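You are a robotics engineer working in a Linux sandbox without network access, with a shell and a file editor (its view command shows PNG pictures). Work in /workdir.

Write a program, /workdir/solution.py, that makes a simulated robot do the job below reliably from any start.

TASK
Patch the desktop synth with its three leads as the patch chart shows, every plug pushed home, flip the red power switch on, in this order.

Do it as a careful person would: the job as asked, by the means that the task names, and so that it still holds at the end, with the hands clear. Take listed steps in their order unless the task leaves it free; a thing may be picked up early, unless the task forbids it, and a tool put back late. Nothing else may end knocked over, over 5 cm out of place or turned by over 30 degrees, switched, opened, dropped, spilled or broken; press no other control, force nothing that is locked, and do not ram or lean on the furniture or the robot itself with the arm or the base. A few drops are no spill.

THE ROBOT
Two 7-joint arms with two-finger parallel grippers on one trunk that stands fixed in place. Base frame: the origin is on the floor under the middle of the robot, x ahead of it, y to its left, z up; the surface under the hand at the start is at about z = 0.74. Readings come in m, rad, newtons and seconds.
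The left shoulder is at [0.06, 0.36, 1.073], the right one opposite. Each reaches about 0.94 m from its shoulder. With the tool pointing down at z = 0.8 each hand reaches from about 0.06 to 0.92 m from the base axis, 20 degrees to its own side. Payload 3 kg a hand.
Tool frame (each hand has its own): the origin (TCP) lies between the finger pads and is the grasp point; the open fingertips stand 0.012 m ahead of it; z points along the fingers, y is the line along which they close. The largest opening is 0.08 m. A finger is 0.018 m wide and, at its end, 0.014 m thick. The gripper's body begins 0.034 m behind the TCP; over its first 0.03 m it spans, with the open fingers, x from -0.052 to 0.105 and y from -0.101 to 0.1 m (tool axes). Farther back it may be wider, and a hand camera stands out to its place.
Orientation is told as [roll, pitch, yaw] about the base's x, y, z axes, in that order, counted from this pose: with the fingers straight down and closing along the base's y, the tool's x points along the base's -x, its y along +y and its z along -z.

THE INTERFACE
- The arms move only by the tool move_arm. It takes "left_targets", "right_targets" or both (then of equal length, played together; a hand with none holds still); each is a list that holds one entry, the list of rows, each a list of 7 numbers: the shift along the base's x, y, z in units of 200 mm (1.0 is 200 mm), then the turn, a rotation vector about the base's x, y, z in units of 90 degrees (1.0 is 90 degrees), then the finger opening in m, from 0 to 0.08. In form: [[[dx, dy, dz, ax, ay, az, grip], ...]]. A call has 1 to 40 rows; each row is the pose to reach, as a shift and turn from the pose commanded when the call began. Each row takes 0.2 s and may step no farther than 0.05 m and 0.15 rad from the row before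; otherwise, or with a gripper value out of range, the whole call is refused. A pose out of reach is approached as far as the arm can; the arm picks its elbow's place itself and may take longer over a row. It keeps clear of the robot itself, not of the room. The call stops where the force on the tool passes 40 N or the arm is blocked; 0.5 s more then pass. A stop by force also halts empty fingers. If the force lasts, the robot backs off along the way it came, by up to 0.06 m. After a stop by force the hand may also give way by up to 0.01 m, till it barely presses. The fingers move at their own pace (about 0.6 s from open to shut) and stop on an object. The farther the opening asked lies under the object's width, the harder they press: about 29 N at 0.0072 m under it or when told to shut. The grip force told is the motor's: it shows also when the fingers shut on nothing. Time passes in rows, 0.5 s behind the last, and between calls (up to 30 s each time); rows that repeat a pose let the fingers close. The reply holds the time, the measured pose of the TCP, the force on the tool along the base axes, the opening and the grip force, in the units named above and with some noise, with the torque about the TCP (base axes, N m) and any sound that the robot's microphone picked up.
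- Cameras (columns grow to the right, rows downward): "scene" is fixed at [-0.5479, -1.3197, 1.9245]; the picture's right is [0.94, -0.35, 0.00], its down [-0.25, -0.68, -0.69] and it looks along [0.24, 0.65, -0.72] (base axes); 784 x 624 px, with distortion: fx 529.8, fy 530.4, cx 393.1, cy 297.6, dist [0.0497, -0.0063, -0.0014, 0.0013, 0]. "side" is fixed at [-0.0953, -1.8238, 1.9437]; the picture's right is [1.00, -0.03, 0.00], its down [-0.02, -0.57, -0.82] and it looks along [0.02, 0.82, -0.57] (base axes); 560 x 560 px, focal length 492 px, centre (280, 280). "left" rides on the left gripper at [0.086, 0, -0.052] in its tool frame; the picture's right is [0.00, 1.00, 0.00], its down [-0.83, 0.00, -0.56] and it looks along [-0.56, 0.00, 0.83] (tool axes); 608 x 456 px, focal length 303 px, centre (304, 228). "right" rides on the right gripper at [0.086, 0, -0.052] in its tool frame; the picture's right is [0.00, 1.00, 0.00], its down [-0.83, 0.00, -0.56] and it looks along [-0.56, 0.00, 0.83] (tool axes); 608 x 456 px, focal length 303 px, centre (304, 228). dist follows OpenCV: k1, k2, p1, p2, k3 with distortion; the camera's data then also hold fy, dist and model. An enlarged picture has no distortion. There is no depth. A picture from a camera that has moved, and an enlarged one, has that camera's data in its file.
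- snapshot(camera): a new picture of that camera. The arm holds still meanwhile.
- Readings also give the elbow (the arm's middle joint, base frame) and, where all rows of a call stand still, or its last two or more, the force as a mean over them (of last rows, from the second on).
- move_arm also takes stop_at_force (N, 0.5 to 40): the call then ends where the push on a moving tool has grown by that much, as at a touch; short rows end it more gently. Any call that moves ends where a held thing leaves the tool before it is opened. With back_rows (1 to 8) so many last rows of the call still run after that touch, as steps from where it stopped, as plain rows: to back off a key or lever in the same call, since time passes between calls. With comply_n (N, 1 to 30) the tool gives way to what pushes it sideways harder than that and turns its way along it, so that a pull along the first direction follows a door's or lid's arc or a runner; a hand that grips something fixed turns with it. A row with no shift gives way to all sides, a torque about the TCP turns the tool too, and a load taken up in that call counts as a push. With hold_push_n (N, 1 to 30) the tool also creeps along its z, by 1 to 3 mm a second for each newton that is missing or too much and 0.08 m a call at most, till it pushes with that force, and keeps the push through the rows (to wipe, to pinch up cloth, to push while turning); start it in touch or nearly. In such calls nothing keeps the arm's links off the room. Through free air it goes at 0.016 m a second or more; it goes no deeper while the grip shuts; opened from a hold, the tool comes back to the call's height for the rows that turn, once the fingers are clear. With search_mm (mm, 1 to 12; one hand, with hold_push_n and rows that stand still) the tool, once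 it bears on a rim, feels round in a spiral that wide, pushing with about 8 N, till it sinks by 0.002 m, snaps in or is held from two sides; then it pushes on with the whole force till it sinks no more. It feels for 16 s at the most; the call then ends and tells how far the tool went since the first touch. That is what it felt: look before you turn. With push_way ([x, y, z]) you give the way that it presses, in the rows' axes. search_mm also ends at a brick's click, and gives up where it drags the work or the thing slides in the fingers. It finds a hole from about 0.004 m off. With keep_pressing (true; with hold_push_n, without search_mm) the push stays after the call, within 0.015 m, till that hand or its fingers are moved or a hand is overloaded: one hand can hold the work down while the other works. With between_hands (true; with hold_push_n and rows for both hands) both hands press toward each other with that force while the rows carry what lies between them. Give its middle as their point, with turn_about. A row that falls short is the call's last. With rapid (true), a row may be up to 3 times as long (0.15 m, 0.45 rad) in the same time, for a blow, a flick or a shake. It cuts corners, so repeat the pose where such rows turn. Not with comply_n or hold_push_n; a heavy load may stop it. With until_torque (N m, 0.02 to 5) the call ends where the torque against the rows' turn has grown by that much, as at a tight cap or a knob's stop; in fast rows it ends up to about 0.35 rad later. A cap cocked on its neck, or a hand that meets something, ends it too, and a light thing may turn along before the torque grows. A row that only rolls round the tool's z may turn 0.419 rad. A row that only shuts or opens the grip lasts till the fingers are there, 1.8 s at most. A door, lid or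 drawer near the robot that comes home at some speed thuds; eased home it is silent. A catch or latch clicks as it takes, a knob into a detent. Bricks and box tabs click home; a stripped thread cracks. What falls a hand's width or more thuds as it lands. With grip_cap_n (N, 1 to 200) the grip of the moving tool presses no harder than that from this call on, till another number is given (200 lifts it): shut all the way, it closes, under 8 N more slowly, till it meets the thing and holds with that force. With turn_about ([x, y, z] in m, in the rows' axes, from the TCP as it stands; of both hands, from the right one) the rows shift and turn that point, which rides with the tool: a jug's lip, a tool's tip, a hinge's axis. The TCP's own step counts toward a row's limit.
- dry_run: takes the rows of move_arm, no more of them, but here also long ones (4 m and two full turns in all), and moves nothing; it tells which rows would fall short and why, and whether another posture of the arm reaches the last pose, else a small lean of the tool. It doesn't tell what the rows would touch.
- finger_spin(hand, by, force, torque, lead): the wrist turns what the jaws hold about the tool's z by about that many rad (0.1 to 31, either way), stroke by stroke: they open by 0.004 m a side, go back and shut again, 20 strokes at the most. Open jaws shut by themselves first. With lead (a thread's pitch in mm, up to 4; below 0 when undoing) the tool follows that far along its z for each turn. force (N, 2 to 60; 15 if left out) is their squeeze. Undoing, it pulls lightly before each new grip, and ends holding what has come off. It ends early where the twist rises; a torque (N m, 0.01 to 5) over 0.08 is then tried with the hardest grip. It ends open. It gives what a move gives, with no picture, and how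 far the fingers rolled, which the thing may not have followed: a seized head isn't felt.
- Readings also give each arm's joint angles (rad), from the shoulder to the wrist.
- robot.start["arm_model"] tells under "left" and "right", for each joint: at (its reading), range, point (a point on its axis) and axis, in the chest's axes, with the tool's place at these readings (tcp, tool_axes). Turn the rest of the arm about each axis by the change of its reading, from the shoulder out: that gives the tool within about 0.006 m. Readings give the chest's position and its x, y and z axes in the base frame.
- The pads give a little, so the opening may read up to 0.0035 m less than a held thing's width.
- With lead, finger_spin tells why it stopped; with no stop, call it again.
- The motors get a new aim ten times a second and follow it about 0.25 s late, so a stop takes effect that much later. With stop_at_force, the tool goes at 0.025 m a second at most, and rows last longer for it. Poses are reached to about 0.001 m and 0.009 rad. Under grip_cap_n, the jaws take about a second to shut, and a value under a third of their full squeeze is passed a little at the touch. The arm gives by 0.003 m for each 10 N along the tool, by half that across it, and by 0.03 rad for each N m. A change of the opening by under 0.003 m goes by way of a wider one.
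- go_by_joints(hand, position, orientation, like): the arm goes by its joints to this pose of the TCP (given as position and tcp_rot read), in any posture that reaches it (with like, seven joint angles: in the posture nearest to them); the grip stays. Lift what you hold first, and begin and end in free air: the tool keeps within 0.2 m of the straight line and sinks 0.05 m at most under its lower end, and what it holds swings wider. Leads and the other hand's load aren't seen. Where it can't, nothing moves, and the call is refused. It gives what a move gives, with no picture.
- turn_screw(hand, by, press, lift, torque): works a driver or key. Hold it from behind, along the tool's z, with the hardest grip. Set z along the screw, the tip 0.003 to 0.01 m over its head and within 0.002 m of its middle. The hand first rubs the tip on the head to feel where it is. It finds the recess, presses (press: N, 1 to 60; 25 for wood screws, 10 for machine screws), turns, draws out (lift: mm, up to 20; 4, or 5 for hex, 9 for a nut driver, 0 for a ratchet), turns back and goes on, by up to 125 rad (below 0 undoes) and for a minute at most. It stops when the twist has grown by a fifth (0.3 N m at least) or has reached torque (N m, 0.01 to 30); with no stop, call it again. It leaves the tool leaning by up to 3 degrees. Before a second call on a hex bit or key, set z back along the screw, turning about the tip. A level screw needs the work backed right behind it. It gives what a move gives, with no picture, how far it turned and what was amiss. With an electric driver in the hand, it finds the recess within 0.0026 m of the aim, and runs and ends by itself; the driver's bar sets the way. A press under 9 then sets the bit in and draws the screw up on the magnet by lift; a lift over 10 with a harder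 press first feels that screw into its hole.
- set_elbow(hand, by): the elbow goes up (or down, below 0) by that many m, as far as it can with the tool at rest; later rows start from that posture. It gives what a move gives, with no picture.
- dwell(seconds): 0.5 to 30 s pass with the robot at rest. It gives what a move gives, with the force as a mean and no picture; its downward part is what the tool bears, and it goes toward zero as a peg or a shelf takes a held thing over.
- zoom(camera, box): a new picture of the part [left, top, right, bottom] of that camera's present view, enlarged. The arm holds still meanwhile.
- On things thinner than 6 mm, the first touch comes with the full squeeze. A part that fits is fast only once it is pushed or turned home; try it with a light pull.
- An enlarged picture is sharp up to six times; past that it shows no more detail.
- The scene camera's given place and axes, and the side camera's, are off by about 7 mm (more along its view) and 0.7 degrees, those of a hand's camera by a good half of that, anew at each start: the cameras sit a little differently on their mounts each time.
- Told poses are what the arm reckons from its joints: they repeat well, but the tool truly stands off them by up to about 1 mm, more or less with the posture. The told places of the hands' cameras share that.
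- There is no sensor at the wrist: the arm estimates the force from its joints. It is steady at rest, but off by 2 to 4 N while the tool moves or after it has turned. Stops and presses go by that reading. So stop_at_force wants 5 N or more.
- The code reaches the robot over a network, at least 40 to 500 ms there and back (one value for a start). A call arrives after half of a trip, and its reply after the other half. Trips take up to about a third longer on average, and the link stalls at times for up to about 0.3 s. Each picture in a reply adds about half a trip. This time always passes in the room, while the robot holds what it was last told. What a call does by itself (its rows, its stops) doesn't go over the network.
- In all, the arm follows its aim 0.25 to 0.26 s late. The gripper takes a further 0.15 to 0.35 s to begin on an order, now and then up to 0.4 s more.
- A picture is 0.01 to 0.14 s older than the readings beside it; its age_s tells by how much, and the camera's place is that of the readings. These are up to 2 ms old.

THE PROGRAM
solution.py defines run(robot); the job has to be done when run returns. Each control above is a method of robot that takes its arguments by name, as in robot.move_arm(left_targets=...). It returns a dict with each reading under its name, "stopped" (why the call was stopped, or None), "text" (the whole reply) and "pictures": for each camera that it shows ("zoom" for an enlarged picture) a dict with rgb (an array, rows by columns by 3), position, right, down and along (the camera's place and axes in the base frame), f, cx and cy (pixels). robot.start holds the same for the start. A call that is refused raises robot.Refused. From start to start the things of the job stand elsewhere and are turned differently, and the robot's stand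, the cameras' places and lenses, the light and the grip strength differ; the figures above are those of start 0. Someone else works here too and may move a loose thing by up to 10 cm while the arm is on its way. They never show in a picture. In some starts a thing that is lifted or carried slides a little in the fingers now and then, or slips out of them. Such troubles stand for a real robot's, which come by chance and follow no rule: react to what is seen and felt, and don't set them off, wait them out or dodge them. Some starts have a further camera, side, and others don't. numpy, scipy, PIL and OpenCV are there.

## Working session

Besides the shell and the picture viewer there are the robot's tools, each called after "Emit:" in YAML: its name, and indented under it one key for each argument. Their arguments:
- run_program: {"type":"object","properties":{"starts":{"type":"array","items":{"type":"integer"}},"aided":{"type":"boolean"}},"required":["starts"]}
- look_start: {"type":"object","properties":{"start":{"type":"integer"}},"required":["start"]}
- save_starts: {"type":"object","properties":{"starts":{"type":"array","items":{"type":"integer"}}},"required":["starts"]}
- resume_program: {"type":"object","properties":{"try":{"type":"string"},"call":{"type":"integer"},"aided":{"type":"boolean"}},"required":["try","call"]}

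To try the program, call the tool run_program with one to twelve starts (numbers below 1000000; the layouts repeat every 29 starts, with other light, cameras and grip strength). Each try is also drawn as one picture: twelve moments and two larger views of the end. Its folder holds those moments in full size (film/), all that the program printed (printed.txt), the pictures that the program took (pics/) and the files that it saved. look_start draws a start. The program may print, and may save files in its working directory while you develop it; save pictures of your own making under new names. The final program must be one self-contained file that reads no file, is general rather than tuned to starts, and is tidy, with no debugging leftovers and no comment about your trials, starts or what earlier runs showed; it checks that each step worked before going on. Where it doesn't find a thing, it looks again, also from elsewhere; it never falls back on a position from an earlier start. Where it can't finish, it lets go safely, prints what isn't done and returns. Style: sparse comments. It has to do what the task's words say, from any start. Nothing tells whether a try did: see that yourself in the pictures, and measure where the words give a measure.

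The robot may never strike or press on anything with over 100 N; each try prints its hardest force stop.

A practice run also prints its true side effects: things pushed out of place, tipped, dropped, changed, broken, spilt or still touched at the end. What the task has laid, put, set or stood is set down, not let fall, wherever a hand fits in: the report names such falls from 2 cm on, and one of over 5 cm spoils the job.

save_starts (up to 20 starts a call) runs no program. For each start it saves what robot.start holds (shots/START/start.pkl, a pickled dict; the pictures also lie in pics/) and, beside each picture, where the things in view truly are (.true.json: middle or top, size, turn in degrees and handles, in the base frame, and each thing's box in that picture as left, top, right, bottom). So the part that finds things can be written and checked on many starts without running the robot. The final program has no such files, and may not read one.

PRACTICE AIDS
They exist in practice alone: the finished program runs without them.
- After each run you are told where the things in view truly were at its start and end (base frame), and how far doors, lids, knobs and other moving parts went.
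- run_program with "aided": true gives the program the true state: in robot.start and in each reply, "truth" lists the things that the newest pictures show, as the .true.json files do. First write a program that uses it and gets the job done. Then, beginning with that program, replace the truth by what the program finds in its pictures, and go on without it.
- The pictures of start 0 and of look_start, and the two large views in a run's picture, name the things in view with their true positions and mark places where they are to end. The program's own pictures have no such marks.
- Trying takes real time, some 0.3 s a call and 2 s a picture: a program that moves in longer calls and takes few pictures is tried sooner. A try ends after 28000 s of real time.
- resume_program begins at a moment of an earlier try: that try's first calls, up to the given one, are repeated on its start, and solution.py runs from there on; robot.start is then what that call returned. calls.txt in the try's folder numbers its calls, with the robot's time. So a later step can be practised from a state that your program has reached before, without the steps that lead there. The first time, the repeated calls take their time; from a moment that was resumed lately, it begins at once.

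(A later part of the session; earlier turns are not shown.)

```bash
cd /workdir && sed -n 315,335p dev/act.py; cat dev/see.py
```

```text
    def aim_again(self, grasp, lead, view):
        """The grasp's pose corrected by a last look from close by."""
        rod = grasp.rod
        found = (find_plugs if grasp.is_plug else find_cable)(view, lead.colour)
        found = [new for new in found if np.linalg.norm(new.centre - rod.centre) < 0.018 and abs(new.axis @ rod.axis) > 0.8]
        if not found:
            if view.sample(view.mask(lead.colour), rod.at(np.linspace(-0.012, 0.012, 9))).mean() < 0.4:
                raise Setback(f"the {lead.colour} lead has moved")
            return grasp.pose
        new = min(found, key=lambda new: np.linalg.norm(new.centre - rod.centre))
        if not grasp.is_plug:
            across = np.cross(UP, new.axis)
            return grasp.pose.shifted(across * ((new.centre - rod.centre) @ across))
        # The two lines of sight meet above the bench if the plug lies on a cable.
        far, near = [(eye.pose.p - seen.centre) / (eye.pose.p - seen.centre)[2] for eye, seen in ((lead.view, rod), (view, new))]
        rise = np.clip((new.centre - rod.centre) @ (far - near) / ((far - near) @ (far - near) + 0.05), 0, 0.02)
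        spot = new.centre + near * rise - GRIP_BACK * rod.axis
        return grasp.pose_at(spot, yaw_of(grasp.pose)).shifted(UP * max(0, rise - 0.005))

    def check_hold(self):
"""Patch the desktop synth as its chart shows, then switch it on."""
import copy
import itertools

import cv2
import numpy as np
from scipy.optimize import least_squares
from scipy.spatial.transform import Rotation

UP = np.array([0.0, 0.0, 1.0])
HEADINGS = Rotation.from_rotvec(np.radians(np.arange(0, 180, 6))[:, None] * UP).as_matrix()
BENCH = 0.74
BENCH_CORNER = np.array([0.2, -0.7, BENCH])
SIDE = {"left": 1, "right": -1}
COLOURS = ("yellow", "green", "purple")

# Synth frame: origin on the bench under the middle of the jack panel, x into the panel, y left.
INPUTS = {"OSC PITCH": 0.125, "LFO RATE": 0.065, "AMP IN": 0.005, "FILTER IN": -0.058, "FILTER CUTOFF": -0.093}
OUTPUTS = {"OSC OUT": 0.095, "LFO OUT": 0.035, "AMP OUT": -0.025, "FILTER OUT": -0.124}
JACKS = {**{name: np.array([0, y, 0.074]) for name, y in INPUTS.items()},
         **{name: np.array([0, y, 0.034]) for name, y in OUTPUTS.items()}}
SYNTH_DEPTH, SYNTH_HALF_WIDTH, SYNTH_HEIGHT = 0.12, 0.152, 0.112
SWITCH = np.array([0.041, -0.107, 0.118])

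PIN, BARREL, BOOT = 0.030, 0.034, 0.012
BARREL_RADIUS, CABLE = 0.0065, 0.0045


def unit(v):
    return v / np.linalg.norm(v)


def turn(vector):
    return Rotation.from_rotvec(vector).as_matrix()


def heading(v):
    return np.arctan2(v[1], v[0])


def direction(yaw, pitch=0.0):
    return np.array([np.cos(yaw) * np.cos(pitch), np.sin(yaw) * np.cos(pitch), np.sin(pitch)])


def disc(radius):
    return cv2.getStructuringElement(cv2.MORPH_ELLIPSE, (2 * radius + 1,) * 2)


def plane_grid(origin, across, down, columns, rows):
    return origin + columns[None, :, None] * across + rows[:, None, None] * down


class Pose:
    def __init__(self, position, axes):
        self.p = np.array(position, float)
        self.R = np.array(axes, float)

    def to_base(self, points):
        return self.p + np.asarray(points) @ self.R.T

    def to_local(self, points):
        return (np.asarray(points) - self.p) @ self.R

    def shifted(self, by):
        return Pose(self.p + by, self.R)

    def nudged(self, change):
        """Shifted and turned (a rotation vector) in its own axes."""
        return Pose(self.to_base(change[:3]), self.R @ turn(change[3:]))


class Rod:
    def __init__(self, centre, axis):
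        self.centre = np.array(centre, float)
        self.axis = unit(np.array(axis, float))

    def at(self, along):
        return self.centre + np.multiply.outer(along, self.axis)


class Plug(Rod):
    """The middle of a plug's barrel and the way its pin points."""

    @property
    def tip(self):
        return self.at(BARREL / 2 + PIN)

    def ring(self, along, radius):
        across = unit(np.cross(UP, self.axis))
        angles = np.linspace(0, 2 * np.pi, 48, endpoint=False)[:, None]
        return self.at(along) + radius * (np.cos(angles) * across + np.sin(angles) * np.cross(self.axis, across))


class View:
    """A hand camera's picture; `mount` is the shift and turn by which the camera sits off its told place."""

    def __init__(self, picture, hand, mount):
        self.rgb = np.asarray(picture["rgb"], np.float32)
        self.hand = hand
        self.f = picture["f"]
        self.centre = np.array([picture["cx"], picture["cy"]]) - 0.5
        u, _, v = np.linalg.svd(np.column_stack([picture[k] for k in ("right", "down", "along")]))
        self.told = Pose(picture["position"], u @ v)
        self.remount(mount)
        self.masks = {}

    def remount(self, mount):
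        self.pose = self.told.nudged(mount)

    def project(self, points):
        local = self.pose.to_local(points)
        return self.centre + self.f * local[..., :2] / np.maximum(local[..., 2:], 1e-4)

    def on_level(self, pixels, z):
        flat = (np.asarray(pixels, float) - self.centre) / self.f
        rays = np.concatenate([flat, np.ones_like(flat[..., :1])], -1) @ self.pose.R.T
        return self.pose.p + rays * (z - self.pose.p[2]) / np.minimum(rays[..., 2:], -1e-4)

    def sample(self, image, points, outside=0.0):
        return read_pixels(image, self.project(points), outside)

    def mask(self, kind):
        """How well each pixel matches a colour, from 0 to 1; "grey" is the log brightness."""
        if kind not in self.masks:
            rgb = cv2.GaussianBlur(self.rgb, (0, 0), 0.6)
            r, g, b = cv2.split(rgb)
            if kind == "grey":
                self.masks[kind] = np.log(rgb.mean(2) + 8)
            else:
                excess, low, high = {
                    "yellow": (np.minimum(r, 1.3 * g) - 1.9 * b - np.maximum(g - r, 0), 0.2, 0.6),
                    "green": (g - np.maximum(r, b), 0.05, 0.3),
                    "purple": (np.minimum(b, 1.25 * r) - g, 0.12, 0.36),
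                    "red": (r - 1.6 * np.maximum(g, b) - np.abs(g - b), 0.0, 0.25),
                }[kind]
                self.masks[kind] = np.clip((excess / (rgb.max(2) + 10) - low) / (high - low), 0, 1)
        return self.masks[kind]


def read_pixels(image, pixels, outside=0.0):
    flat = np.clip(pixels, -1e4, 1e4).astype(np.float32).reshape(-1, 2)
    padded = np.resize(flat, (-(-len(flat) // 256), 256, 2))
    values = cv2.remap(image, padded, None, cv2.INTER_LINEAR, borderValue=(outside,) * 3)
    return values.reshape(-1, *image.shape[2:])[:len(flat)].reshape(*pixels.shape[:-1], *image.shape[2:])


def find_synth(views):
    """Rough pose of the synth, from a red switch on a dark top of the right size."""
    xs, ys = np.linspace(0.008, 0.112, 8), np.linspace(-0.13, 0.13, 16)
    top = np.array([[x, y, SYNTH_HEIGHT] for x in xs for y in ys])
    beyond = np.array([[x, y, z] for y in ys for x, z in ((0, 0.095), (0, 0.085), (0.132, SYNTH_HEIGHT))])
    best, best_score = None, 1.35
    for view in views:
        grey = view.mask("grey")
        dark = np.clip((np.percentile(grey, 60) - 0.45 - grey) / 0.3, 0, 1).astype(np.float32)
        count, _, stats, centres = cv2.connectedComponentsWithStats((view.mask("red") > 0.5).astype(np.uint8))
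        for i in range(1, count):
            spot = view.on_level(centres[i], BENCH + SWITCH[2])
            area = stats[i, cv2.CC_STAT_AREA] * (view.pose.to_local(spot)[2] / view.f) ** 2
            if not 1.5e-4 < area < 14e-4:
                continue
            for yaw in np.radians(np.arange(-70, 71)):
                axes = turn(UP * yaw)
                pose = Pose(spot - axes @ SWITCH, axes)
                score = (view.sample(dark, pose.to_base(top), 0.5).mean()
                         + 1 - view.sample(dark, pose.to_base(beyond), 0.5).mean())
                if score > best_score:
                    best, best_score = pose, score
    return best


def sees_switch(view, synth, reach):
    span = np.arange(-reach, reach, 0.001)
    around = plane_grid(synth.to_base(SWITCH), synth.R[:, 0], synth.R[:, 1], span, span)
    return view.sample(view.mask("red"), around).sum() > 80


def find_jacks(view, synth, reach, taken=()):
    """Pixels of the empty jacks that show clearly within `reach` of where they are expected."""
    step = 0.0005
    found = {}
    for name, place in JACKS.items():
        if name in taken:
            continue
        radius, half = (0.004, 16) if name in INPUTS else (0.0105, 27)
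        span = np.arange(-half, half + 1) * step
        distance = np.hypot(*np.meshgrid(span, span))
        template = np.clip((distance - radius) / (2 * step) + 0.5, 0, 1)
        weight = np.abs(distance - radius) < 0.003
        size = half + int(reach / step)
        span = np.arange(-size, size + 1) * step
        centre, across = synth.to_base(place), -synth.R[:, 1]
        panel = view.sample(view.mask("grey"), plane_grid(centre, across, -UP, span, span))
        match = cv2.matchTemplate(panel, template.astype(np.float32), cv2.TM_CCOEFF_NORMED, mask=weight.astype(np.uint8))
        match = np.where(np.abs(match) <= 1, match, 0)
        row, column = np.unravel_index(match.argmax(), match.shape)
        if match.max() < 0.85 or min(row, column) == 0 or max(row, column) == len(match) - 1:
            continue
        offsets = []
        for index, (a, b, c) in ((column, match[row, column - 1:column + 2]), (row, match[row - 1:row + 2, column])):
            offsets.append((index + (a - c) / (2 * min(a - 2 * b + c, -1e-6)) - (len(match) - 1) / 2) * step)
        found[name] = view.project(centre + offsets[0] * across - offsets[1] * UP)
    return found


def jack_errors(view, jacks, synth):
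    return view.project(synth.to_base([JACKS[name] for name in jacks])) - list(jacks.values())


def upright(synth, z):
    return Pose([*synth.p[:2], z], turn(UP * heading(synth.R[:, 0])))


def track_synth(view, synth, reach, taken=(), height_doubt=0.001):
    """The synth's pose refined by the jacks in one view, and how many jacks agree with it."""
    jacks = find_jacks(view, synth, reach, taken)
    start = upright(synth, BENCH)
    spread = np.array([reach / 2, reach / 2, height_doubt, 0.004, 0.004, 2 * reach])
    while len(jacks) >= 2:
        def misfit(change):
            return np.r_[jack_errors(view, jacks, start.nudged(change * spread)).ravel() / 0.3, change]

        fitted = start.nudged(least_squares(misfit, np.zeros(6), loss="soft_l1", f_scale=2).x * spread)
        errors = np.linalg.norm(jack_errors(view, jacks, fitted), axis=1)
        if errors.max() < 0.6 + 100 * reach:
            return fitted, len(jacks)
        del jacks[list(jacks)[errors.argmax()]]
    return synth, 0


def calibrate(views, synth):
    """The synth's pose and one camera's mounting error from several views of the jacks, or None."""
    seen = []
    for view in views:
        synth, count = track_synth(view, synth, 0.02, height_doubt=0.005)
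        seen.append(find_jacks(view, synth, 0.003))
        if min(count, len(seen[-1])) < 4:
            return None
    start = upright(synth, BENCH)
    # One row each for the synth, the camera's mount and the arm's own error in every view.
    spread = np.array([[0.03, 0.03, 0.0007, 0.002, 0.002, 0.1], [0.003, 0.003, 0.006, 0.005, 0.005, 0.005]]
                      + [[0.0004] * 3 + [0.001] * 3] * len(views))

    def pixel_errors(change):
        values = change.reshape(spread.shape) * spread
        for view, slack in zip(views, values[2:]):
            view.remount(values[1] + slack)
        fitted = start.nudged(values[0])
        return np.concatenate([jack_errors(view, jacks, fitted).ravel() for view, jacks in zip(views, seen)])

    change = least_squares(lambda c: np.r_[pixel_errors(c) / 0.2, c], np.zeros(spread.size), loss="soft_l1", f_scale=2).x
    if np.median(np.abs(pixel_errors(change))) > 0.4 or np.abs(change[12:]).max() > 6:
        return None
    values = change.reshape(spread.shape) * spread
    return start.nudged(values[0]), values[1]


def read_chart(view, synth):
    """Each lead's two jacks, from the panel drawn on the chart behind the synth, or None."""
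    scale = view.f / view.pose.to_local(synth.to_base([0.3, 0, 0.2]))[2]
    dots = {}
    for colour in COLOURS:
        thick = cv2.morphologyEx((view.mask(colour) > 0.4).astype(np.uint8), cv2.MORPH_OPEN,
                                 disc(max(2, round(0.0045 * scale))))
        _, _, stats, centres = cv2.connectedComponentsWithStats(thick)
        dots[colour] = [c for c, (_, _, w, h, _) in zip(centres[1:], stats[1:]) if max(w, h) < 0.03 * scale][:5]
    names = list(JACKS)
    layout = np.array([JACKS[name][1:] for name in names])
    rim = 0.0092 * np.array([direction(a)[:2] for a in np.linspace(0, 2 * np.pi, 16, endpoint=False)])
    best, best_error = None, 0.003 * scale
    for pairs in itertools.product(*(itertools.combinations(dots[colour], 2) for colour in COLOURS)):
        ends = np.reshape(pairs, (6, 2))
        if np.ptp(ends[:, 1]) > 0.14 * scale or np.ptp(ends[:, 0]) > 0.5 * scale:
            continue
        # The hand cameras see the chart upside down: its inputs lie lowest in the picture, its left at the right.
        by_height = np.argsort(-ends[:, 1])
        order = [i for row in (by_height[:3], by_height[3:]) for i in sorted(row, key=lambda i: -ends[i, 0])]
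        for inputs, outputs in itertools.product(itertools.combinations(range(5), 3),
                                                 itertools.combinations(range(5, 9), 3)):
            chosen = list(inputs + outputs)
            warp = cv2.findHomography(layout[chosen], ends[order])[0]
            if warp is None:
                continue
            drawn = cv2.perspectiveTransform(layout[None], warp)[0]
            error = np.abs(drawn[chosen] - ends[order]).max()
            rims = cv2.perspectiveTransform(layout[:, None] + rim, warp)
            shades = np.median(read_pixels(view.mask("grey"), rims), 1)
            if error < best_error and shades[:5].min() > shades[5:].max():
                jack_of = {end: names[jack] for end, jack in zip(order, chosen)}
                best = {colour: (jack_of[2 * i], jack_of[2 * i + 1]) for i, colour in enumerate(COLOURS)}
                best_error = error
    return best


class Outline:
    """The convex outline of some points in a view."""

    def __init__(self, view, *points):
        pixels = view.project(np.concatenate(points))
        self.corners = pixels[cv2.convexHull(pixels.astype(np.float32), returnPoints=False)[:, 0]]
        self.sides = np.roll(self.corners, -1, 0) - self.corners
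        self.lengths = np.linalg.norm(self.sides, axis=1) + 1e-9
        self.normals = self.sides[:, ::-1] * [1, -1] / self.lengths[:, None]

    def distance(self, pixels):
        return (pixels @ self.normals.T - (self.corners * self.normals).sum(1)).max(-1)

    def walk(self, count):
        ends = np.cumsum(self.lengths)
        places = (np.arange(count) + 0.5) * ends[-1] / count
        i = np.searchsorted(ends, places)
        return self.corners[i] + self.sides[i] * (1 - (ends[i] - places) / self.lengths[i])[:, None], self.normals[i]


def barrel_outline(view, plug):
    return Outline(view, *(plug.ring(end * (BARREL / 2 - back), BARREL_RADIUS - 0.001 + back)
                           for end in (-1, 1) for back in (0, 0.001)))


def boot_outline(view, plug):
    return Outline(view, plug.ring(-BARREL / 2, 0.0044), plug.ring(-BARREL / 2 - BOOT, 0.0031))


def colour_edges(view, colour, points, normals, reach):
    """Where the colour ends along each normal, within `reach` pixels."""
    steps = np.arange(-reach - 3, reach + 3.25, 0.5)
    lines = points[:, None] + steps[:, None] * normals[:, None]
    masks, colours = read_pixels(view.mask(colour), lines), read_pixels(view.rgb, lines)
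    edges = []
    for point, normal, mask, rgb in zip(points, normals, masks, colours):
        ends = [i for i in np.flatnonzero((mask[:-1] >= 0.5) & (mask[1:] < 0.5)) if 5 <= i < len(steps) - 6]
        ends = [i for i in ends if mask[i - 5:i].max() - mask[i + 1:i + 7].min() > 0.45]
        if ends:
            i = min(ends, key=lambda i: abs(steps[i]))
            change = (np.diff(rgb[i - 4:i + 6], axis=0) ** 2).sum(1) + 1e-6
            edges.append(point + normal * (np.average(steps[i - 4:i + 5], weights=change) + 0.25))
    return np.reshape(edges, (-1, 2))


def fit_plug(views, colour, guess, spread, reach):
    """Refine a plug by its barrel's outline; also gives the share of that outline which the views confirm.

    `spread` is the doubt about the guess: along it, across it, in height, in yaw and in pitch.
    """
    across = unit(np.cross(UP, guess.axis))

    def varied(change):
        along, aside, rise, yaw, pitch = change * spread
        return Plug(guess.at(along) + aside * across + rise * UP,
                    direction(heading(guess.axis) + yaw, np.arcsin(guess.axis[2]) + pitch))

    def misfit(change):
        plug = varied(change)
        return np.concatenate([outline(view, plug).distance(edges) / noise for view, outline, edges, noise in seen])

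    change = np.zeros(5)
    for share in (1.0, 0.6, 0.3, 0.15):
        plug, seen, expected = varied(change), [], 0
        for view in views:
            scale = view.f / max(view.pose.to_local(plug.centre)[2], 0.03)
            barrel, boot = barrel_outline(view, plug), boot_outline(view, plug)
            from_behind = (plug.centre - view.pose.p) @ plug.axis > 0
            cover = boot if from_behind else Outline(view, *(plug.ring(BARREL / 2 + d, 0.0032) for d in (0, PIN)))
            points, normals = barrel.walk(60)
            parts = [(barrel_outline, points, normals, cover.distance(points) > 0.0008 * scale)]
            if from_behind:
                points, normals = boot.walk(30)
                parts.append((boot_outline, points, -normals, barrel.distance(points) < -0.0015 * scale))
            for outline, points, normals, clear in parts:
                if clear.any():
                    edges = colour_edges(view, colour, points[clear], normals[clear], max(2, share * reach * scale))
                    seen.append((view, outline, edges, 0.5 + 0.00015 * scale))
                    expected += clear.sum()
        if not seen:
            return guess, 0.0
        change = least_squares(lambda c: np.r_[misfit(c), c], change, loss="cauchy", f_scale=1 + 4 * share).x
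    return varied(change), np.sum(np.abs(misfit(change)) < 2) / expected


def patch(alongs, asides):
    """A flat pattern of points, given in millimetres, in every one of the HEADINGS."""
    return np.array([[a, b, 0] for a in alongs for b in asides]) * 0.001 @ HEADINGS.transpose(0, 2, 1)


def bench_grid(step, height):
    return plane_grid(BENCH_CORNER + UP * height, np.eye(3)[1], np.eye(3)[0],
                      np.arange(0, 1.4, step), np.arange(0, 0.9, step))


def find_plugs(view, colour, ignore=()):
    """The plugs of a colour that lie on the bench in this view, the clearest first."""
    mask = view.mask(colour).copy()
    for plug in ignore:
        if view.pose.to_local(plug.centre)[2] > 0.04:
            hull = Outline(view, plug.ring(-0.02, 0.009), plug.ring(0.02, 0.009))
            cv2.fillConvexPoly(mask, hull.corners.round().astype(np.int32), 0)
    grid = bench_grid(0.001, BARREL_RADIUS)
    plan = view.sample(mask, grid)
    thick = (cv2.GaussianBlur(plan, (0, 0), 5) > 0.56).astype(np.uint8)
    count, labels, stats, _ = cv2.connectedComponentsWithStats(thick)
    inside = patch(range(-15, 16, 3), (-4, 0, 4))
    flanks = patch(range(-15, 16, 3), (-9, 9))
    ends = patch((-23, -20, 20, 23), (-5, -2, 2, 5))
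    found = []
    for i in range(1, count):
        if not 20 < stats[i, cv2.CC_STAT_AREA] < 2500:
            continue
        spots = grid[::2, ::2][labels[::2, ::2] == i]
        if not len(spots):
            continue
        scores = sum(weight * view.sample(mask, spots[:, None, None] + part).mean(-1)
                     for weight, part in ((1, inside), (-0.6, flanks), (-0.5, ends)))
        while scores.max() > 0.4:
            spot, angle = np.unravel_index(scores.argmax(), scores.shape)
            centre = spots[spot]
            scores[np.linalg.norm(spots - centre, axis=1) < 0.012] = 0
            tails = [(tail_score(view, colour, Plug(centre, way * HEADINGS[angle][:, 0])), way) for way in (1, -1)]
            tail, way = max(tails)
            if tail < 0.9:
                continue
            plug, quality = fit_plug([view], colour, Plug(centre, way * HEADINGS[angle][:, 0]),
                                     np.array([0.003, 0.003, 0.0002, 0.15, 0.01]), 0.003)
            if quality > 0.4 and all(np.linalg.norm(plug.centre - other.centre) > 0.011 for _, other in found):
                found.append((quality + tail, plug))
    return [plug for _, plug in sorted(found, key=lambda item: -item[0])]


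def tail_score(view, colour, plug):
    """Up to 1 for a black boot behind the barrel plus up to 1 for a cable behind that."""
    across = unit(np.cross(UP, plug.axis))
    boot = plug.at(-np.array([0.022, 0.024, 0.026]))
    bright = np.log(view.rgb.max(2) + 8)
    beside = max(np.median(view.sample(bright, boot + way * 0.011 * across)) for way in (1, -1))
    dark = np.clip((beside - view.sample(bright, boot, 9.0).mean() - 0.2) / 0.6, 0, 1)
    fan = plug.at(-np.array([0.033, 0.036, 0.039, 0.042]))[:, None] + np.linspace(-0.005, 0.005, 11)[:, None] * across
    return dark + min(1.0, 2 * view.sample(view.mask(colour), fan).max(1).mean())


def find_cable(view, colour):
    """Short straight stretches of a cable, placed as if they lay on the bench."""
    mask, grid = view.mask(colour), bench_grid(0.002, 0.002)
    spots = grid[view.sample(mask, grid) > 0.5][:6000]
    if not len(spots):
        return []
    scores = sum(weight * view.sample(mask, spots[:, None, None] + patch(range(-10, 11, 4), asides)).mean(-1)
                 for weight, asides in ((1, (-1, 1)), (-2, (-9, -6, 6, 9))))
    stretches = []
    while scores.max() > 0.55:
        spot, angle = np.unravel_index(scores.argmax(), scores.shape)
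        stretches.append(Rod(spots[spot], HEADINGS[angle][:, 0]))
        scores[np.linalg.norm(spots - spots[spot], axis=1) < 0.012] = 0
    return stretches


def fit_held_plug(view, colour, guess):
    """A plug between the fingers, seen from the side, and a score up to 2. It is sought in the guess's upright plane."""
    step, half = 0.00025, 0.07
    sight = unit(guess.centre - view.pose.p)
    upward = unit(np.cross(guess.axis, sight))
    upward *= np.sign(upward[2])
    span = np.arange(-half, half + step / 2, step)
    grid = plane_grid(guess.centre, guess.axis, upward, span, span)
    mask = view.sample(view.mask(colour), grid)
    shades = np.log(view.sample(view.rgb, grid) + 12)

    def points(alongs, heights):
        return np.array([a + 1j * h for a in alongs for h in heights]) * 0.001

    front = points((11, 13, 15), (-5.5, -3, 0, 3, 5.5))
    rear = points((-15.5, -14), (-5, -3))
    around = np.r_[points((11, 13, 15), (-7.5, 7.5)), points((19, 20), (-5, -2, 0, 2, 5)), points((-20, -24), (-2, 0, 2))]
    pin_edges = points(range(19, 45, 2), (-3.15, 3.15))
    barrel_edges = points((10, 12, 14, 15), (-6.5, 6.5))
    boot_edges = np.r_[points((-20,), (-4.1, 4.1)), points((-23,), (-3.75, 3.75)), points((-26,), (-3.4, 3.4))]

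    best = np.zeros(3)
    for blur, widths, counts in ((2.5, (0.012, 0.009, 0.42), (17, 25, 25)), (1.5, (0.002, 0.0015, 0.06), (9, 13, 13)),
                                 (1.0, (0.0005, 0.0004, 0.015), (5, 9, 9))):
        slope = np.linalg.norm(np.gradient(cv2.GaussianBlur(shades, (0, 0), blur), axis=0), axis=2) * blur
        edge, soft = slope / (slope + 0.15), cv2.GaussianBlur(mask, (0, 0), 1.5 * blur)
        trials = best + np.array(list(itertools.product(*(np.linspace(-w, w, n) for w, n in zip(widths, counts)))))

        def mean(image, shape):
            moved = shape * np.exp(1j * trials[:, 2:]) + trials[:, :1] + 1j * trials[:, 1:2]
            return read_pixels(image, (np.stack([moved.real, moved.imag], -1) + half) / step).mean(1)

        scores = (0.8 * mean(soft, front) + 0.2 * mean(soft, rear) - 0.8 * mean(soft, around)
                  + mean(edge, np.r_[pin_edges, barrel_edges, boot_edges]))
        best = trials[scores.argmax()]
    across = unit(np.cross(UP, guess.axis))
    rise = upward - sight * (upward @ across) / (sight @ across)
    return Plug(guess.at(best[0]) + best[1] * rise, guess.axis + np.tan(best[2]) * rise), scores.max()


def seated_plug(synth, jack, out=0.0):
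    return Plug(synth.to_base(JACKS[jack] - [BARREL / 2 + out, 0, 0]), synth.R[:, 0])


def standing_out(view, synth, jack, colour):
    """How far the plug in a jack is from being home; infinite if there is none."""
    spread = np.array([0.004, 0.001, 0.0003, 0.02, 0.01])
    plug, quality = max((fit_plug([view], colour, seated_plug(synth, jack, out), spread, 0.003)
                         for out in np.arange(0, PIN, 0.005)), key=lambda fit: fit[1])
    return -synth.to_local(plug.centre)[0] - BARREL / 2 if quality > 0.4 else np.inf
```

```bash
cd /workdir && cat dev/room.py dev/hook.py dev/lib.py dev/k2.py mk.sh ll.sh jl.sh sh.py
```

```text
def box_surface(*ranges):
    axes = [np.linspace(low, high, int(np.ceil(abs(high - low) / 0.007)) + 1) for low, high in ranges]
    points = np.array(list(itertools.product(*axes)))
    return points[((points == points.min(0)) | (points == points.max(0))).any(1)]


# The gripper in its tool frame: palm, body, connector, camera, its bracket and the wrist; then one finger.
GRIPPER = np.concatenate([box_surface(*box) for box in (
    ((-0.021, 0.021), (-0.103, 0.103), (-0.06, -0.036)), ((-0.03, 0.03), (-0.1, 0.1), (-0.115, -0.06)),
    ((-0.052, -0.028), (-0.017, 0.017), (-0.084, -0.047)), ((0.072, 0.108), (-0.02, 0.02), (-0.083, -0.049)),
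    ((0.03, 0.072), (-0.008, 0.008), (-0.083, -0.06)), ((-0.045, 0.045), (-0.045, 0.045), (-0.16, -0.115)))])
FINGER = np.concatenate([box_surface((-0.009, 0.009), (0, 0.014), (-0.008, 0.012)),
                         box_surface((-0.0105, 0.0105), (0, 0.02), (-0.02, -0.008)),
                         box_surface((-0.0105, 0.0105), (0, 0.027), (-0.036, -0.02))])


def bare_bench(view):
    """The pixels that show wood or a lead."""
    shades = np.log(cv2.GaussianBlur(view.rgb, (0, 0), 1.2) + 4)
    tint = -np.diff(shades, axis=2)
    wood = np.median(tint[:len(tint) // 3].reshape(-1, 2), axis=0)
    bare = ((np.abs(tint - wood) < [0.13, 0.24]).all(2) & (tint.sum(2) > wood.sum() - 0.18)
            & (shades[..., 0] > np.median(shades[..., 0]) - 1.3))
    return np.max([bare] + [view.mask(colour) for colour in COLOURS], axis=0).astype(np.float32)


class Relief:
    """How high things stand on the bench, with a margin; whatever isn't recognised counts as tall."""

    CELL, TALL, TRAY = 0.002, 0.17, 0.032

    def __init__(self, views, synth, taken):
        grid = bench_grid(self.CELL, 0)
        x, y, _ = np.moveaxis(synth.to_local(grid), 2, 0)
        off_synth = np.maximum(np.abs(x - SYNTH_DEPTH / 2) - SYNTH_DEPTH / 2, np.abs(y) - SYNTH_HALF_WIDTH)
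        bare = np.max([view.sample(bare_bench(view), grid) for view in views], axis=0) > 0.5
        red = np.max([view.sample(view.mask("red"), grid) for view in views], axis=0) > 0.5
        tray = cv2.morphologyEx((red & ~bare).astype(np.uint8), cv2.MORPH_OPEN, disc(2))
        tray = cv2.morphologyEx(tray, cv2.MORPH_CLOSE, disc(12))
        other = ~bare & (tray == 0) & (off_synth > 0) & (grid[..., 0] > 0.45)
        other = cv2.morphologyEx(other.astype(np.uint8), cv2.MORPH_OPEN, disc(7))
        self.heights = np.maximum(self.TRAY * cv2.dilate(tray, disc(3)), self.TALL * cv2.dilate(other, disc(8)))
        self.add(off_synth < 0.007, SYNTH_HEIGHT + np.where(x > 0.02, 0.028, 0.006))
        self.open = (self.heights < self.TALL) & (off_synth > -0.002) & (grid[..., 0] < 1)
        self.cables = np.zeros_like(self.heights)
        for jack in taken:
            _, across, height = JACKS[jack]
            behind = -x - BARREL - BOOT
            self.add((np.abs(y - across) < 0.009) & (x < 0) & (behind < 0.002), height + 0.009)
            stub = (np.abs(y - across) < 0.005) & (behind > 0)
            self.cables[stub] = height - 0.6 * behind[stub]

    def add(self, cells, height):
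        self.heights = np.maximum(self.heights, cells * height)

    def cells(self, points):
        index = np.rint((np.asarray(points) - BENCH_CORNER)[..., :2] / self.CELL).astype(int)
        return tuple(np.moveaxis(np.clip(index, 0, np.array(self.heights.shape) - 1), -1, 0))

    def height(self, points):
        return self.heights[self.cells(points)]

    def is_open(self, points):
        """Whether a lead could lie there."""
        return self.open[self.cells(points)]

    def with_plugs(self, plugs):
        relief, marks = copy.copy(self), np.zeros(self.heights.shape, np.uint8)
        for plug in plugs:
            marks[self.cells(plug.at(np.linspace(-0.014, 0.014, 20)))] = 1
        relief.add(cv2.dilate(marks, disc(3)), 0.01)
        return relief

    def widened(self, by):
        relief = copy.copy(self)
        relief.heights = cv2.dilate(self.heights, disc(round(by / self.CELL)))
        return relief

    def clearance(self, pose, opening):
        """How far the gripper stays above solid things, and above the cables that leave the seated plugs."""
        finger = FINGER + [0, opening / 2, 0]
        points = pose.to_base(np.concatenate([GRIPPER, finger, finger * [1, -1, 1]]))
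        cells, rise = self.cells(points), points[:, 2] - BENCH
        return (rise - self.heights[cells]).min(), (rise - self.cables[cells]).min()


# ---- development hooks
import pickle as _pk, sys as _sys, traceback as _tb
np.set_printoptions(precision=1,suppress=True,linewidth=220)
_log=open('log.txt','w',buffering=1)
def log(*a): print(*a,file=_log)
def _who():
    f=_sys._getframe(2); out=[]
    while f and len(out)<2:
        if f.f_code.co_name not in('move','move_together','call','look','look_closely','run','_run','<module>','main','set_grip','haul','lower','w','<listcomp>','attempt','work','_run_code','_run_module_as_main'): out.append(f.f_code.co_name)
        f=f.f_back
    return '<'.join(out)
class _Spy:
    def __init__(s,r): s._r=r; s.start=r.start; s.Refused=r.Refused; s.n=0; s.last=r.start; s.truth=r.start.get('truth'); s.seen={}; s.job=None
    def __getattr__(s,name):
        def call(**kw):
            s.n+=1
            try: r=getattr(s._r,name)(**kw)
            except Exception as e: log('#',s.n,name,'REFUSED',e); raise
            s.truth=r.get('truth')
            if name in('snapshot','zoom'):
                P=list(r['pictures'].values())[0]; h=kw['camera']; J=s.job
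                _pk.dump(dict(pic=P,hand=h,mount=J.arms.mount.get(h),synth=J.synth and (J.synth.p,J.synth.R),plugged=dict(J.plugged),who=_who(),reply={'truth':s.truth},last={k:v for k,v in s.last.items() if k not in('pictures','truth')}),open(f'p{s.n:03d}.pkl','wb'))
                log(s.n,name,h,_who())
            elif 't' in r:
                s.last=r
                for h in [h for h in SIDE if h+'_targets' in kw or kw.get('hand')==h] or SIDE:
                    log(s.n,'t%.0f'%r['t'],_who(),h[0],np.array(r[h+'_position'])*1000,np.degrees(r[h+'_tcp_rot']),'F',r[h+'_ft_force'],'w%.1f'%(r[h+'_width']*1000))
                    log('    J',r[h+'_joint angles'])
                ex=[l[:150] for l in r['text'].split('\n') if not l.startswith(('left_','right_','chest','t:','left joints allow','right joints allow','head pan','stops so far'))]
                if ex: log('#',s.n,_who(),'!!',ex)
            else: log(s.n,name,r['text'])
            for k in [c+' synth plug' for c in COLOURS]+['desktop synth']:
                v=[(t['centre'],(t['yaw']+270)%360-180,t['tilt']-90) for t in s.truth or [] if t['name']==k]
                if v and not all(x in s.seen.get(k,[]) for x in v): log('    T',k[:7],v); s.seen[k]=v
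            return r
        return call
def _f(x):
    if isinstance(x,Grasp): return 'G(%s %s skew%.0f lean%.0f op%.0f c%.1f)'%(x.hand,_f(x.rod),np.degrees(x.skew),np.degrees(x.lean),x.opening*1000,x.cost)
    S=SPY.job.synth
    if isinstance(x,Rod): a=x.axis@S.R; return '%s%s%.0f/%.0f'%(type(x).__name__[0],(S.to_local(x.centre)*1000).round().astype(int).tolist(),np.degrees(heading(a)),np.degrees(np.arcsin(a[2])))
    if isinstance(x,Lead): return '%s %s cable%d'%(x.colour,[_f(p) for p in x.plugs],len(x.cable))
    if isinstance(x,Pose): return '%s%.0f'%((S.to_local(x.p)*1000).round().astype(int).tolist(),np.degrees(yaw_of(x)-heading(S.R[:,0])))
    if isinstance(x,float): return '%.4f'%x
    if isinstance(x,tuple): return ' '.join(map(_f,x))
    return str(x)
def _wrap(o,n):
    g=getattr(o,n) if o else globals()[n]
    def w(*a,**k):
        r=g(*a,**k); log('#',SPY.n,'t%.0f'%SPY.last['t'],n,*[x for x in a if isinstance(x,str)],'->',_f(r)); return r
    setattr(o,n,w) if o else globals().__setitem__(n,w)
for _n in ('inspect','best_grasp','open_place','resting_place','landing','enter'): _wrap(Job,_n)
for _n in ('fit_held_plug','standing_out'): _wrap(None,_n)
def _si(self,m): Exception.__init__(self,m); log('#',SPY.n,'SETBACK',m,_who())
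Setback.__init__=_si
_init=Job.__init__
def _i(self,robot): _init(self,robot); robot.job=self
Job.__init__=_i
_run=run
def run(robot):
    global SPY
    SPY=_Spy(robot)
    try: _run(SPY)
    except Exception: log('#',_tb.format_exc()); raise
import pickle,glob,time,os
for _f in ('see','rig','room','act'):
    if os.path.exists(f'/workdir/dev/{_f}.py'): exec(compile(open(f'/workdir/dev/{_f}.py').read(),f'/workdir/dev/{_f}.py','exec'))
np.set_printoptions(precision=1,suppress=True,linewidth=200)
def L(f,h=None,m=None):
    d=pickle.load(open(f,'rb')); v=View(d['pic'],h or d['hand'],m if m is not None else d.get('mount',np.zeros(6))); v.truth=d['reply'].get('truth'); v.last=d['last']; v.d=d; return v
def tplugs(truth,col):
    out=[]
    for t in truth or []:
        if t['name']==col+' synth plug':
            d=direction(np.radians(t['yaw']+90),np.radians(t['tilt']-90)); out.append(Plug(np.array(t['centre'])-0.009*d,d))
    return out
def plan_img(views,rel=None):
    g=bench_grid(0.002,0); ims=[v.sample(v.rgb,g) for v in views]
    im=ims[0] if len(ims)==1 else np.where(g[...,1:2]>0,ims[0],ims[1])
    im=np.ascontiguousarray(im[...,::-1].clip(0,255).astype(np.uint8))
    if rel is not None:
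        for lo,c in((0.005,(255,255,0)),(0.05,(0,255,0)),(0.15,(255,0,255))):
            cv2.drawContours(im,cv2.findContours((rel.heights>lo).astype(np.uint8),cv2.RETR_LIST,1)[0],-1,c,1)
    return im
exec(open('dev/lib.py').read())
import json
# kinematic dry test of routes over the saved layouts
class FR:
    Refused=Exception
    def __init__(s,st): s.start=st
def sim(ch,q,path):
    Q=[]
    for t in path: q=ch.toward(ch.toward(q,t),t); Q.append(q)
    return np.array(Q)
for n in range(15):
    st=pickle.load(open(f'shots/{n}/start.pkl','rb')); J=Job(FR(st)); A=J.arms
    th=[t for f in glob.glob(f'shots/{n}/pics/*.true.json') for t in json.load(open(f))['things']]
    J.views=[View(st['pictures'][h],h,np.zeros(6)) for h in SIDE]; J.synth=find_synth(J.views); J.relief=Relief(J.views,J.synth,{})
    J.chart=dict(yellow=('OSC OUT','FILTER IN'),green=('LFO OUT','FILTER CUTOFF'),purple=('FILTER OUT','AMP IN'))
    out=[]; t0=time.time()
    for jack,c in J.patches():
        S=J.synth
        if jack in OUTPUTS: p=tplugs(th,c)[0]
        else:
            x,y,a={'green':(-.06,-.05,-30),'purple':(-.2,-.26,-95),'yellow':(-.24,.21,115)}[c]; p=Plug(S.to_base([x,y,.0065]),S.R@direction(np.radians(a)))
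        gs=[g for g in J.plug_grasps([p],jack) if reaches(g.hand,g.pose)]
        if gs:
            g=min(gs,key=lambda g:g.cost); lead=Lead.__new__(Lead); lead.colour=c; lead.side_of=lambda p:J.roomy_side(jack); h=g.hand; ch=A.chain[h]
            A.aim[h]=ch.state(ch.rest)[0]; q=sim(ch,ch.rest,[r[h] for r in A.rows({h:[J.lookout(h)]},.03,.1)])[-1]; A.aim[h]=J.lookout(h)
            W=[J.above(g.pose,.19),g.pose]+[w for ws,_ in J.route(g,jack,lead) for w in ws]+[J.facing(JACKS[jack]+[-.025,0,.008])]
            A.reply={h+'_joint angles':q}; got=[q]; A.go_by_joints=lambda h,p,qq:got.append(qq); A.prepare(h,W)
            path=[r[h] for r in A.rows({h:W},.01,.04)]; Q=sim(ch,got[-1],path); m=np.array([ch.margins(x) for x in Q]).min(0)
            out.append('%s%s %.1f>%.1f m%d:%.2f q5 %.1f'%(c[0],h[0].upper(),min(9,ch.strain(q,path)),ch.strain(got[-1],path),m.argmin()+1,m.min(),abs(Q[:,4]).max()))
        else: out.append(c[0]+' none')
        J.plugged[jack]=c
    print(n,' | '.join(out),'%.0fs'%(time.time()-t0))
cd /workdir; cat dev/see.py dev/rig.py dev/room.py dev/act.py $@ > solution.py; python -m py_compile solution.py
# log slice: run first last [filter]
awk -v a=$2 -v b=$3 '/^[0-9]+ /{n=$1} n>=a&&n<=b&&!/^    J/' runs/$1/log.txt | grep -E "${4:-.}" | tr -s ' ' | cut -c1-170
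# joints log: run first last hand
awk -v a=$2 -v b=$3 -v h=$4 '/^[0-9]+ t/{n=$1; keep=($1>=a&&$1<=b&&(h==""||$4==h)); l=$0} /^    J/{if(keep){print l,$0}}' runs/$1/log.txt | tr -s ' ' | cut -c1-190
import pickle,sys,cv2,numpy as np
# usage: sh.py out cols scale files...
out,cols,sc=sys.argv[1],int(sys.argv[2]),float(sys.argv[3])
import os
if os.path.exists("v/"+out+".png"): os.remove("v/"+out+".png")
ims=[]
for f in sys.argv[4:]:
    im=pickle.load(open(f,'rb'))['pic']['rgb'][:,:,::-1] if f.endswith('pkl') else cv2.imread(f)
    if im.shape[:2]==(456,608): im=im[::-1,::-1]
    im=cv2.resize(im,(int(608*sc),int(456*sc)),interpolation=cv2.INTER_AREA if sc<1 else cv2.INTER_CUBIC)
    cv2.putText(im,f.split('/')[-1][:-4],(3,14),0,0.5,(0,255,255),1)
    ims.append(im)
while len(ims)%cols: ims.append(ims[0]*0)
cv2.imwrite('v/'+out+'.png',np.vstack([np.hstack(ims[i:i+cols]) for i in range(0,len(ims),cols)]))
```

```bash
cd /workdir && nproc && time python dev/k2.py; python - <<'E'
import pickle
st=pickle.load(open('shots/0/start.pkl','rb'))
import numpy as np
for k,v in st['arm_model']['right'].items(): print(k,np.round(v,3).tolist())
E
```

```text
2
0 gR 0.6>0.6 m6:0.43 q5 1.0 | yR 6.7>6.7 m1:-0.55 q5 1.4 | pL 3.0>9.6 m6:0.06 q5 1.1 | gR 1.8>0.4 m7:0.27 q5 0.8 | pL 0.5>0.5 m6:0.54 q5 0.7 | yR 0.5>0.5 m6:0.57 q5 0.7 2s
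1 gR 0.6>0.6 m6:0.50 q5 1.2 | yR 0.8>0.4 m6:0.27 q5 0.8 | pR 0.3>0.3 m7:0.31 q5 0.8 | gR 0.6>0.3 m7:0.28 q5 0.9 | pL 0.3>0.3 m2:0.48 q5 0.3 | yR 0.4>0.4 m6:0.57 q5 0.7 1s
2 gR 4.7>0.8 m6:0.32 q5 1.2 | yR 0.4>0.2 m6:0.21 q5 0.9 | p none | gR 0.8>0.4 m7:0.23 q5 1.0 | pL 0.3>0.3 m2:0.41 q5 0.2 | yR 0.5>0.5 m6:0.55 q5 0.8 1s
3 gR 0.6>0.6 m2:0.44 q5 1.1 | yR 0.6>0.3 m6:0.21 q5 0.7 | pL 0.5>0.5 m6:0.44 q5 0.8 | gR 0.8>0.3 m7:0.31 q5 0.7 | pL 0.4>0.4 m6:0.59 q5 0.6 | yR 0.4>0.4 m2:0.62 q5 0.5 2s
4 gR 0.6>0.6 m6:0.51 q5 0.9 | yR 0.9>0.5 m6:0.24 q5 0.8 | pL 1.0>1.0 m6:0.19 q5 0.5 | gR 1.6>0.4 m7:0.31 q5 0.8 | pL 0.4>0.4 m6:0.58 q5 0.6 | yR 0.5>0.5 m6:0.57 q5 0.7 2s
5 gR 6.4>1.1 m6:0.45 q5 1.8 | yR 2.9>0.7 m6:0.40 q5 1.1 | pL 0.5>0.5 m6:0.16 q5 0.9 | gL 0.2>0.2 m6:0.46 q5 0.2 | pL 0.4>0.4 m6:0.62 q5 0.6 | yR 0.5>0.5 m6:0.58 q5 0.6 2s
6 gR 0.6>0.6 m2:0.41 q5 1.0 | yR 0.8>0.8 m6:0.28 q5 1.1 | pL 0.7>0.3 m6:0.30 q5 1.0 | gL 0.2>0.2 m6:0.44 q5 0.2 | pL 0.4>0.4 m6:0.59 q5 0.8 | yR 0.4>0.4 m2:0.54 q5 0.4 2s
7 gR 0.5>0.5 m2:0.59 q5 0.6 | yR 0.4>0.4 m7:0.54 q5 0.8 | pL 9.0>1.1 m6:0.19 q5 0.9 | gR 0.3>0.3 m7:0.30 q5 0.9 | pL 0.4>0.4 m2:0.59 q5 0.3 | yR 0.4>0.4 m6:0.63 q5 0.6 1s
8 gR 0.6>0.6 m6:0.49 q5 0.9 | yR 0.6>0.6 m6:0.28 q5 1.2 | pL 0.9>0.9 m6:0.14 q5 0.7 | gR 1.0>0.4 m7:0.32 q5 0.8 | pL 0.4>0.4 m2:0.60 q5 0.3 | yR 0.5>0.5 m6:0.56 q5 0.8 2s
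9 gR 0.8>0.8 m6:0.40 q5 1.4 | yR 1.1>1.1 m6:0.16 q5 1.2 | pL 0.4>0.4 m6:0.25 q5 0.9 | gL 0.2>0.2 m6:0.43 q5 0.2 | pL 0.4>0.4 m6:0.59 q5 0.6 | yR 0.5>0.5 m6:0.57 q5 0.7 2s
10 gR 0.4>0.4 m2:0.59 q5 0.4 | yR 0.4>0.4 m6:0.49 q5 1.0 | pL 0.3>0.3 m6:0.25 q5 0.6 | gR 0.3>0.3 m7:0.34 q5 0.9 | pL 0.3>0.3 m2:0.50 q5 0.2 | yR 0.4>0.4 m6:0.64 q5 0.5 1s
11 gR 0.5>0.5 m6:0.32 q5 0.6 | yR 7.3>1.0 m6:0.19 q5 0.8 | pR 1.2>0.5 m6:0.43 q5 1.1 | gR 2.9>0.5 m7:0.21 q5 0.9 | pL 0.4>0.4 m6:0.57 q5 0.6 | yR 0.6>0.6 m6:0.50 q5 0.9 2s
12 gR 0.5>0.5 m2:0.41 q5 0.5 | yL 0.2>0.2 m2:0.35 q5 0.6 | pL 0.4>0.4 m6:0.33 q5 1.1 | gR 0.3>0.3 m7:0.21 q5 0.9 | pL 0.4>0.4 m6:0.62 q5 0.6 | yR 0.4>0.4 m2:0.47 q5 0.4 1s
13 gR 0.5>0.5 m2:0.49 q5 0.6 | yR 0.4>0.4 m7:0.41 q5 0.9 | pL 0.9>0.6 m6:0.17 q5 0.6 | gR 0.5>0.3 m7:0.26 q5 0.8 | pL 0.5>0.5 m6:0.53 q5 0.7 | yR 0.4>0.4 m2:0.60 q5 0.6 2s
14 gR 0.6>0.6 m6:0.49 q5 1.1 | yR 2.5>0.6 m6:0.42 q5 0.8 | pR 0.4>0.4 m7:0.60 q5 1.0 | gR 1.1>0.4 m7:0.26 q5 0.8 | pL 0.4>0.4 m6:0.63 q5 0.5 | yR 0.5>0.5 m6:0.58 q5 0.7 2s
at [0.153, -0.106, 0.092, 1.832, 0.009, 1.415, 0.243]
range [[-2.862, 2.862], [-1.728, 1.728], [-2.862, 2.862], [0.105, 3.037], [-2.862, 2.862], [-0.576, 3.124], [-3.648, 2.077]]
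point [[0.06, -0.36, 0.0], [0.06, -0.36, 0.0], [0.027, -0.365, 0.314], [0.106, -0.345, 0.323], [0.487, -0.25, 0.345], [0.487, -0.25, 0.345], [0.572, -0.229, 0.238]]
axis [[0.0, 0.0, 1.0], [-0.153, 0.988, 0.0], [-0.105, -0.016, 0.994], [-0.242, 0.97, -0.01], [0.959, 0.238, -0.155], [-0.241, 0.97, -0.001], [0.001, -0.001, -1.0]]
real	0m27.438s
user	0m27.493s
sys	0m0.148s
Traceback (most recent call last):
  File "<stdin>", line 4, in <module>
numpy._core._exceptions._UFuncOutputCastingError: Cannot cast ufunc 'multiply' output from dtype('float64') to dtype('bool') with casting rule 'same_kind'
```

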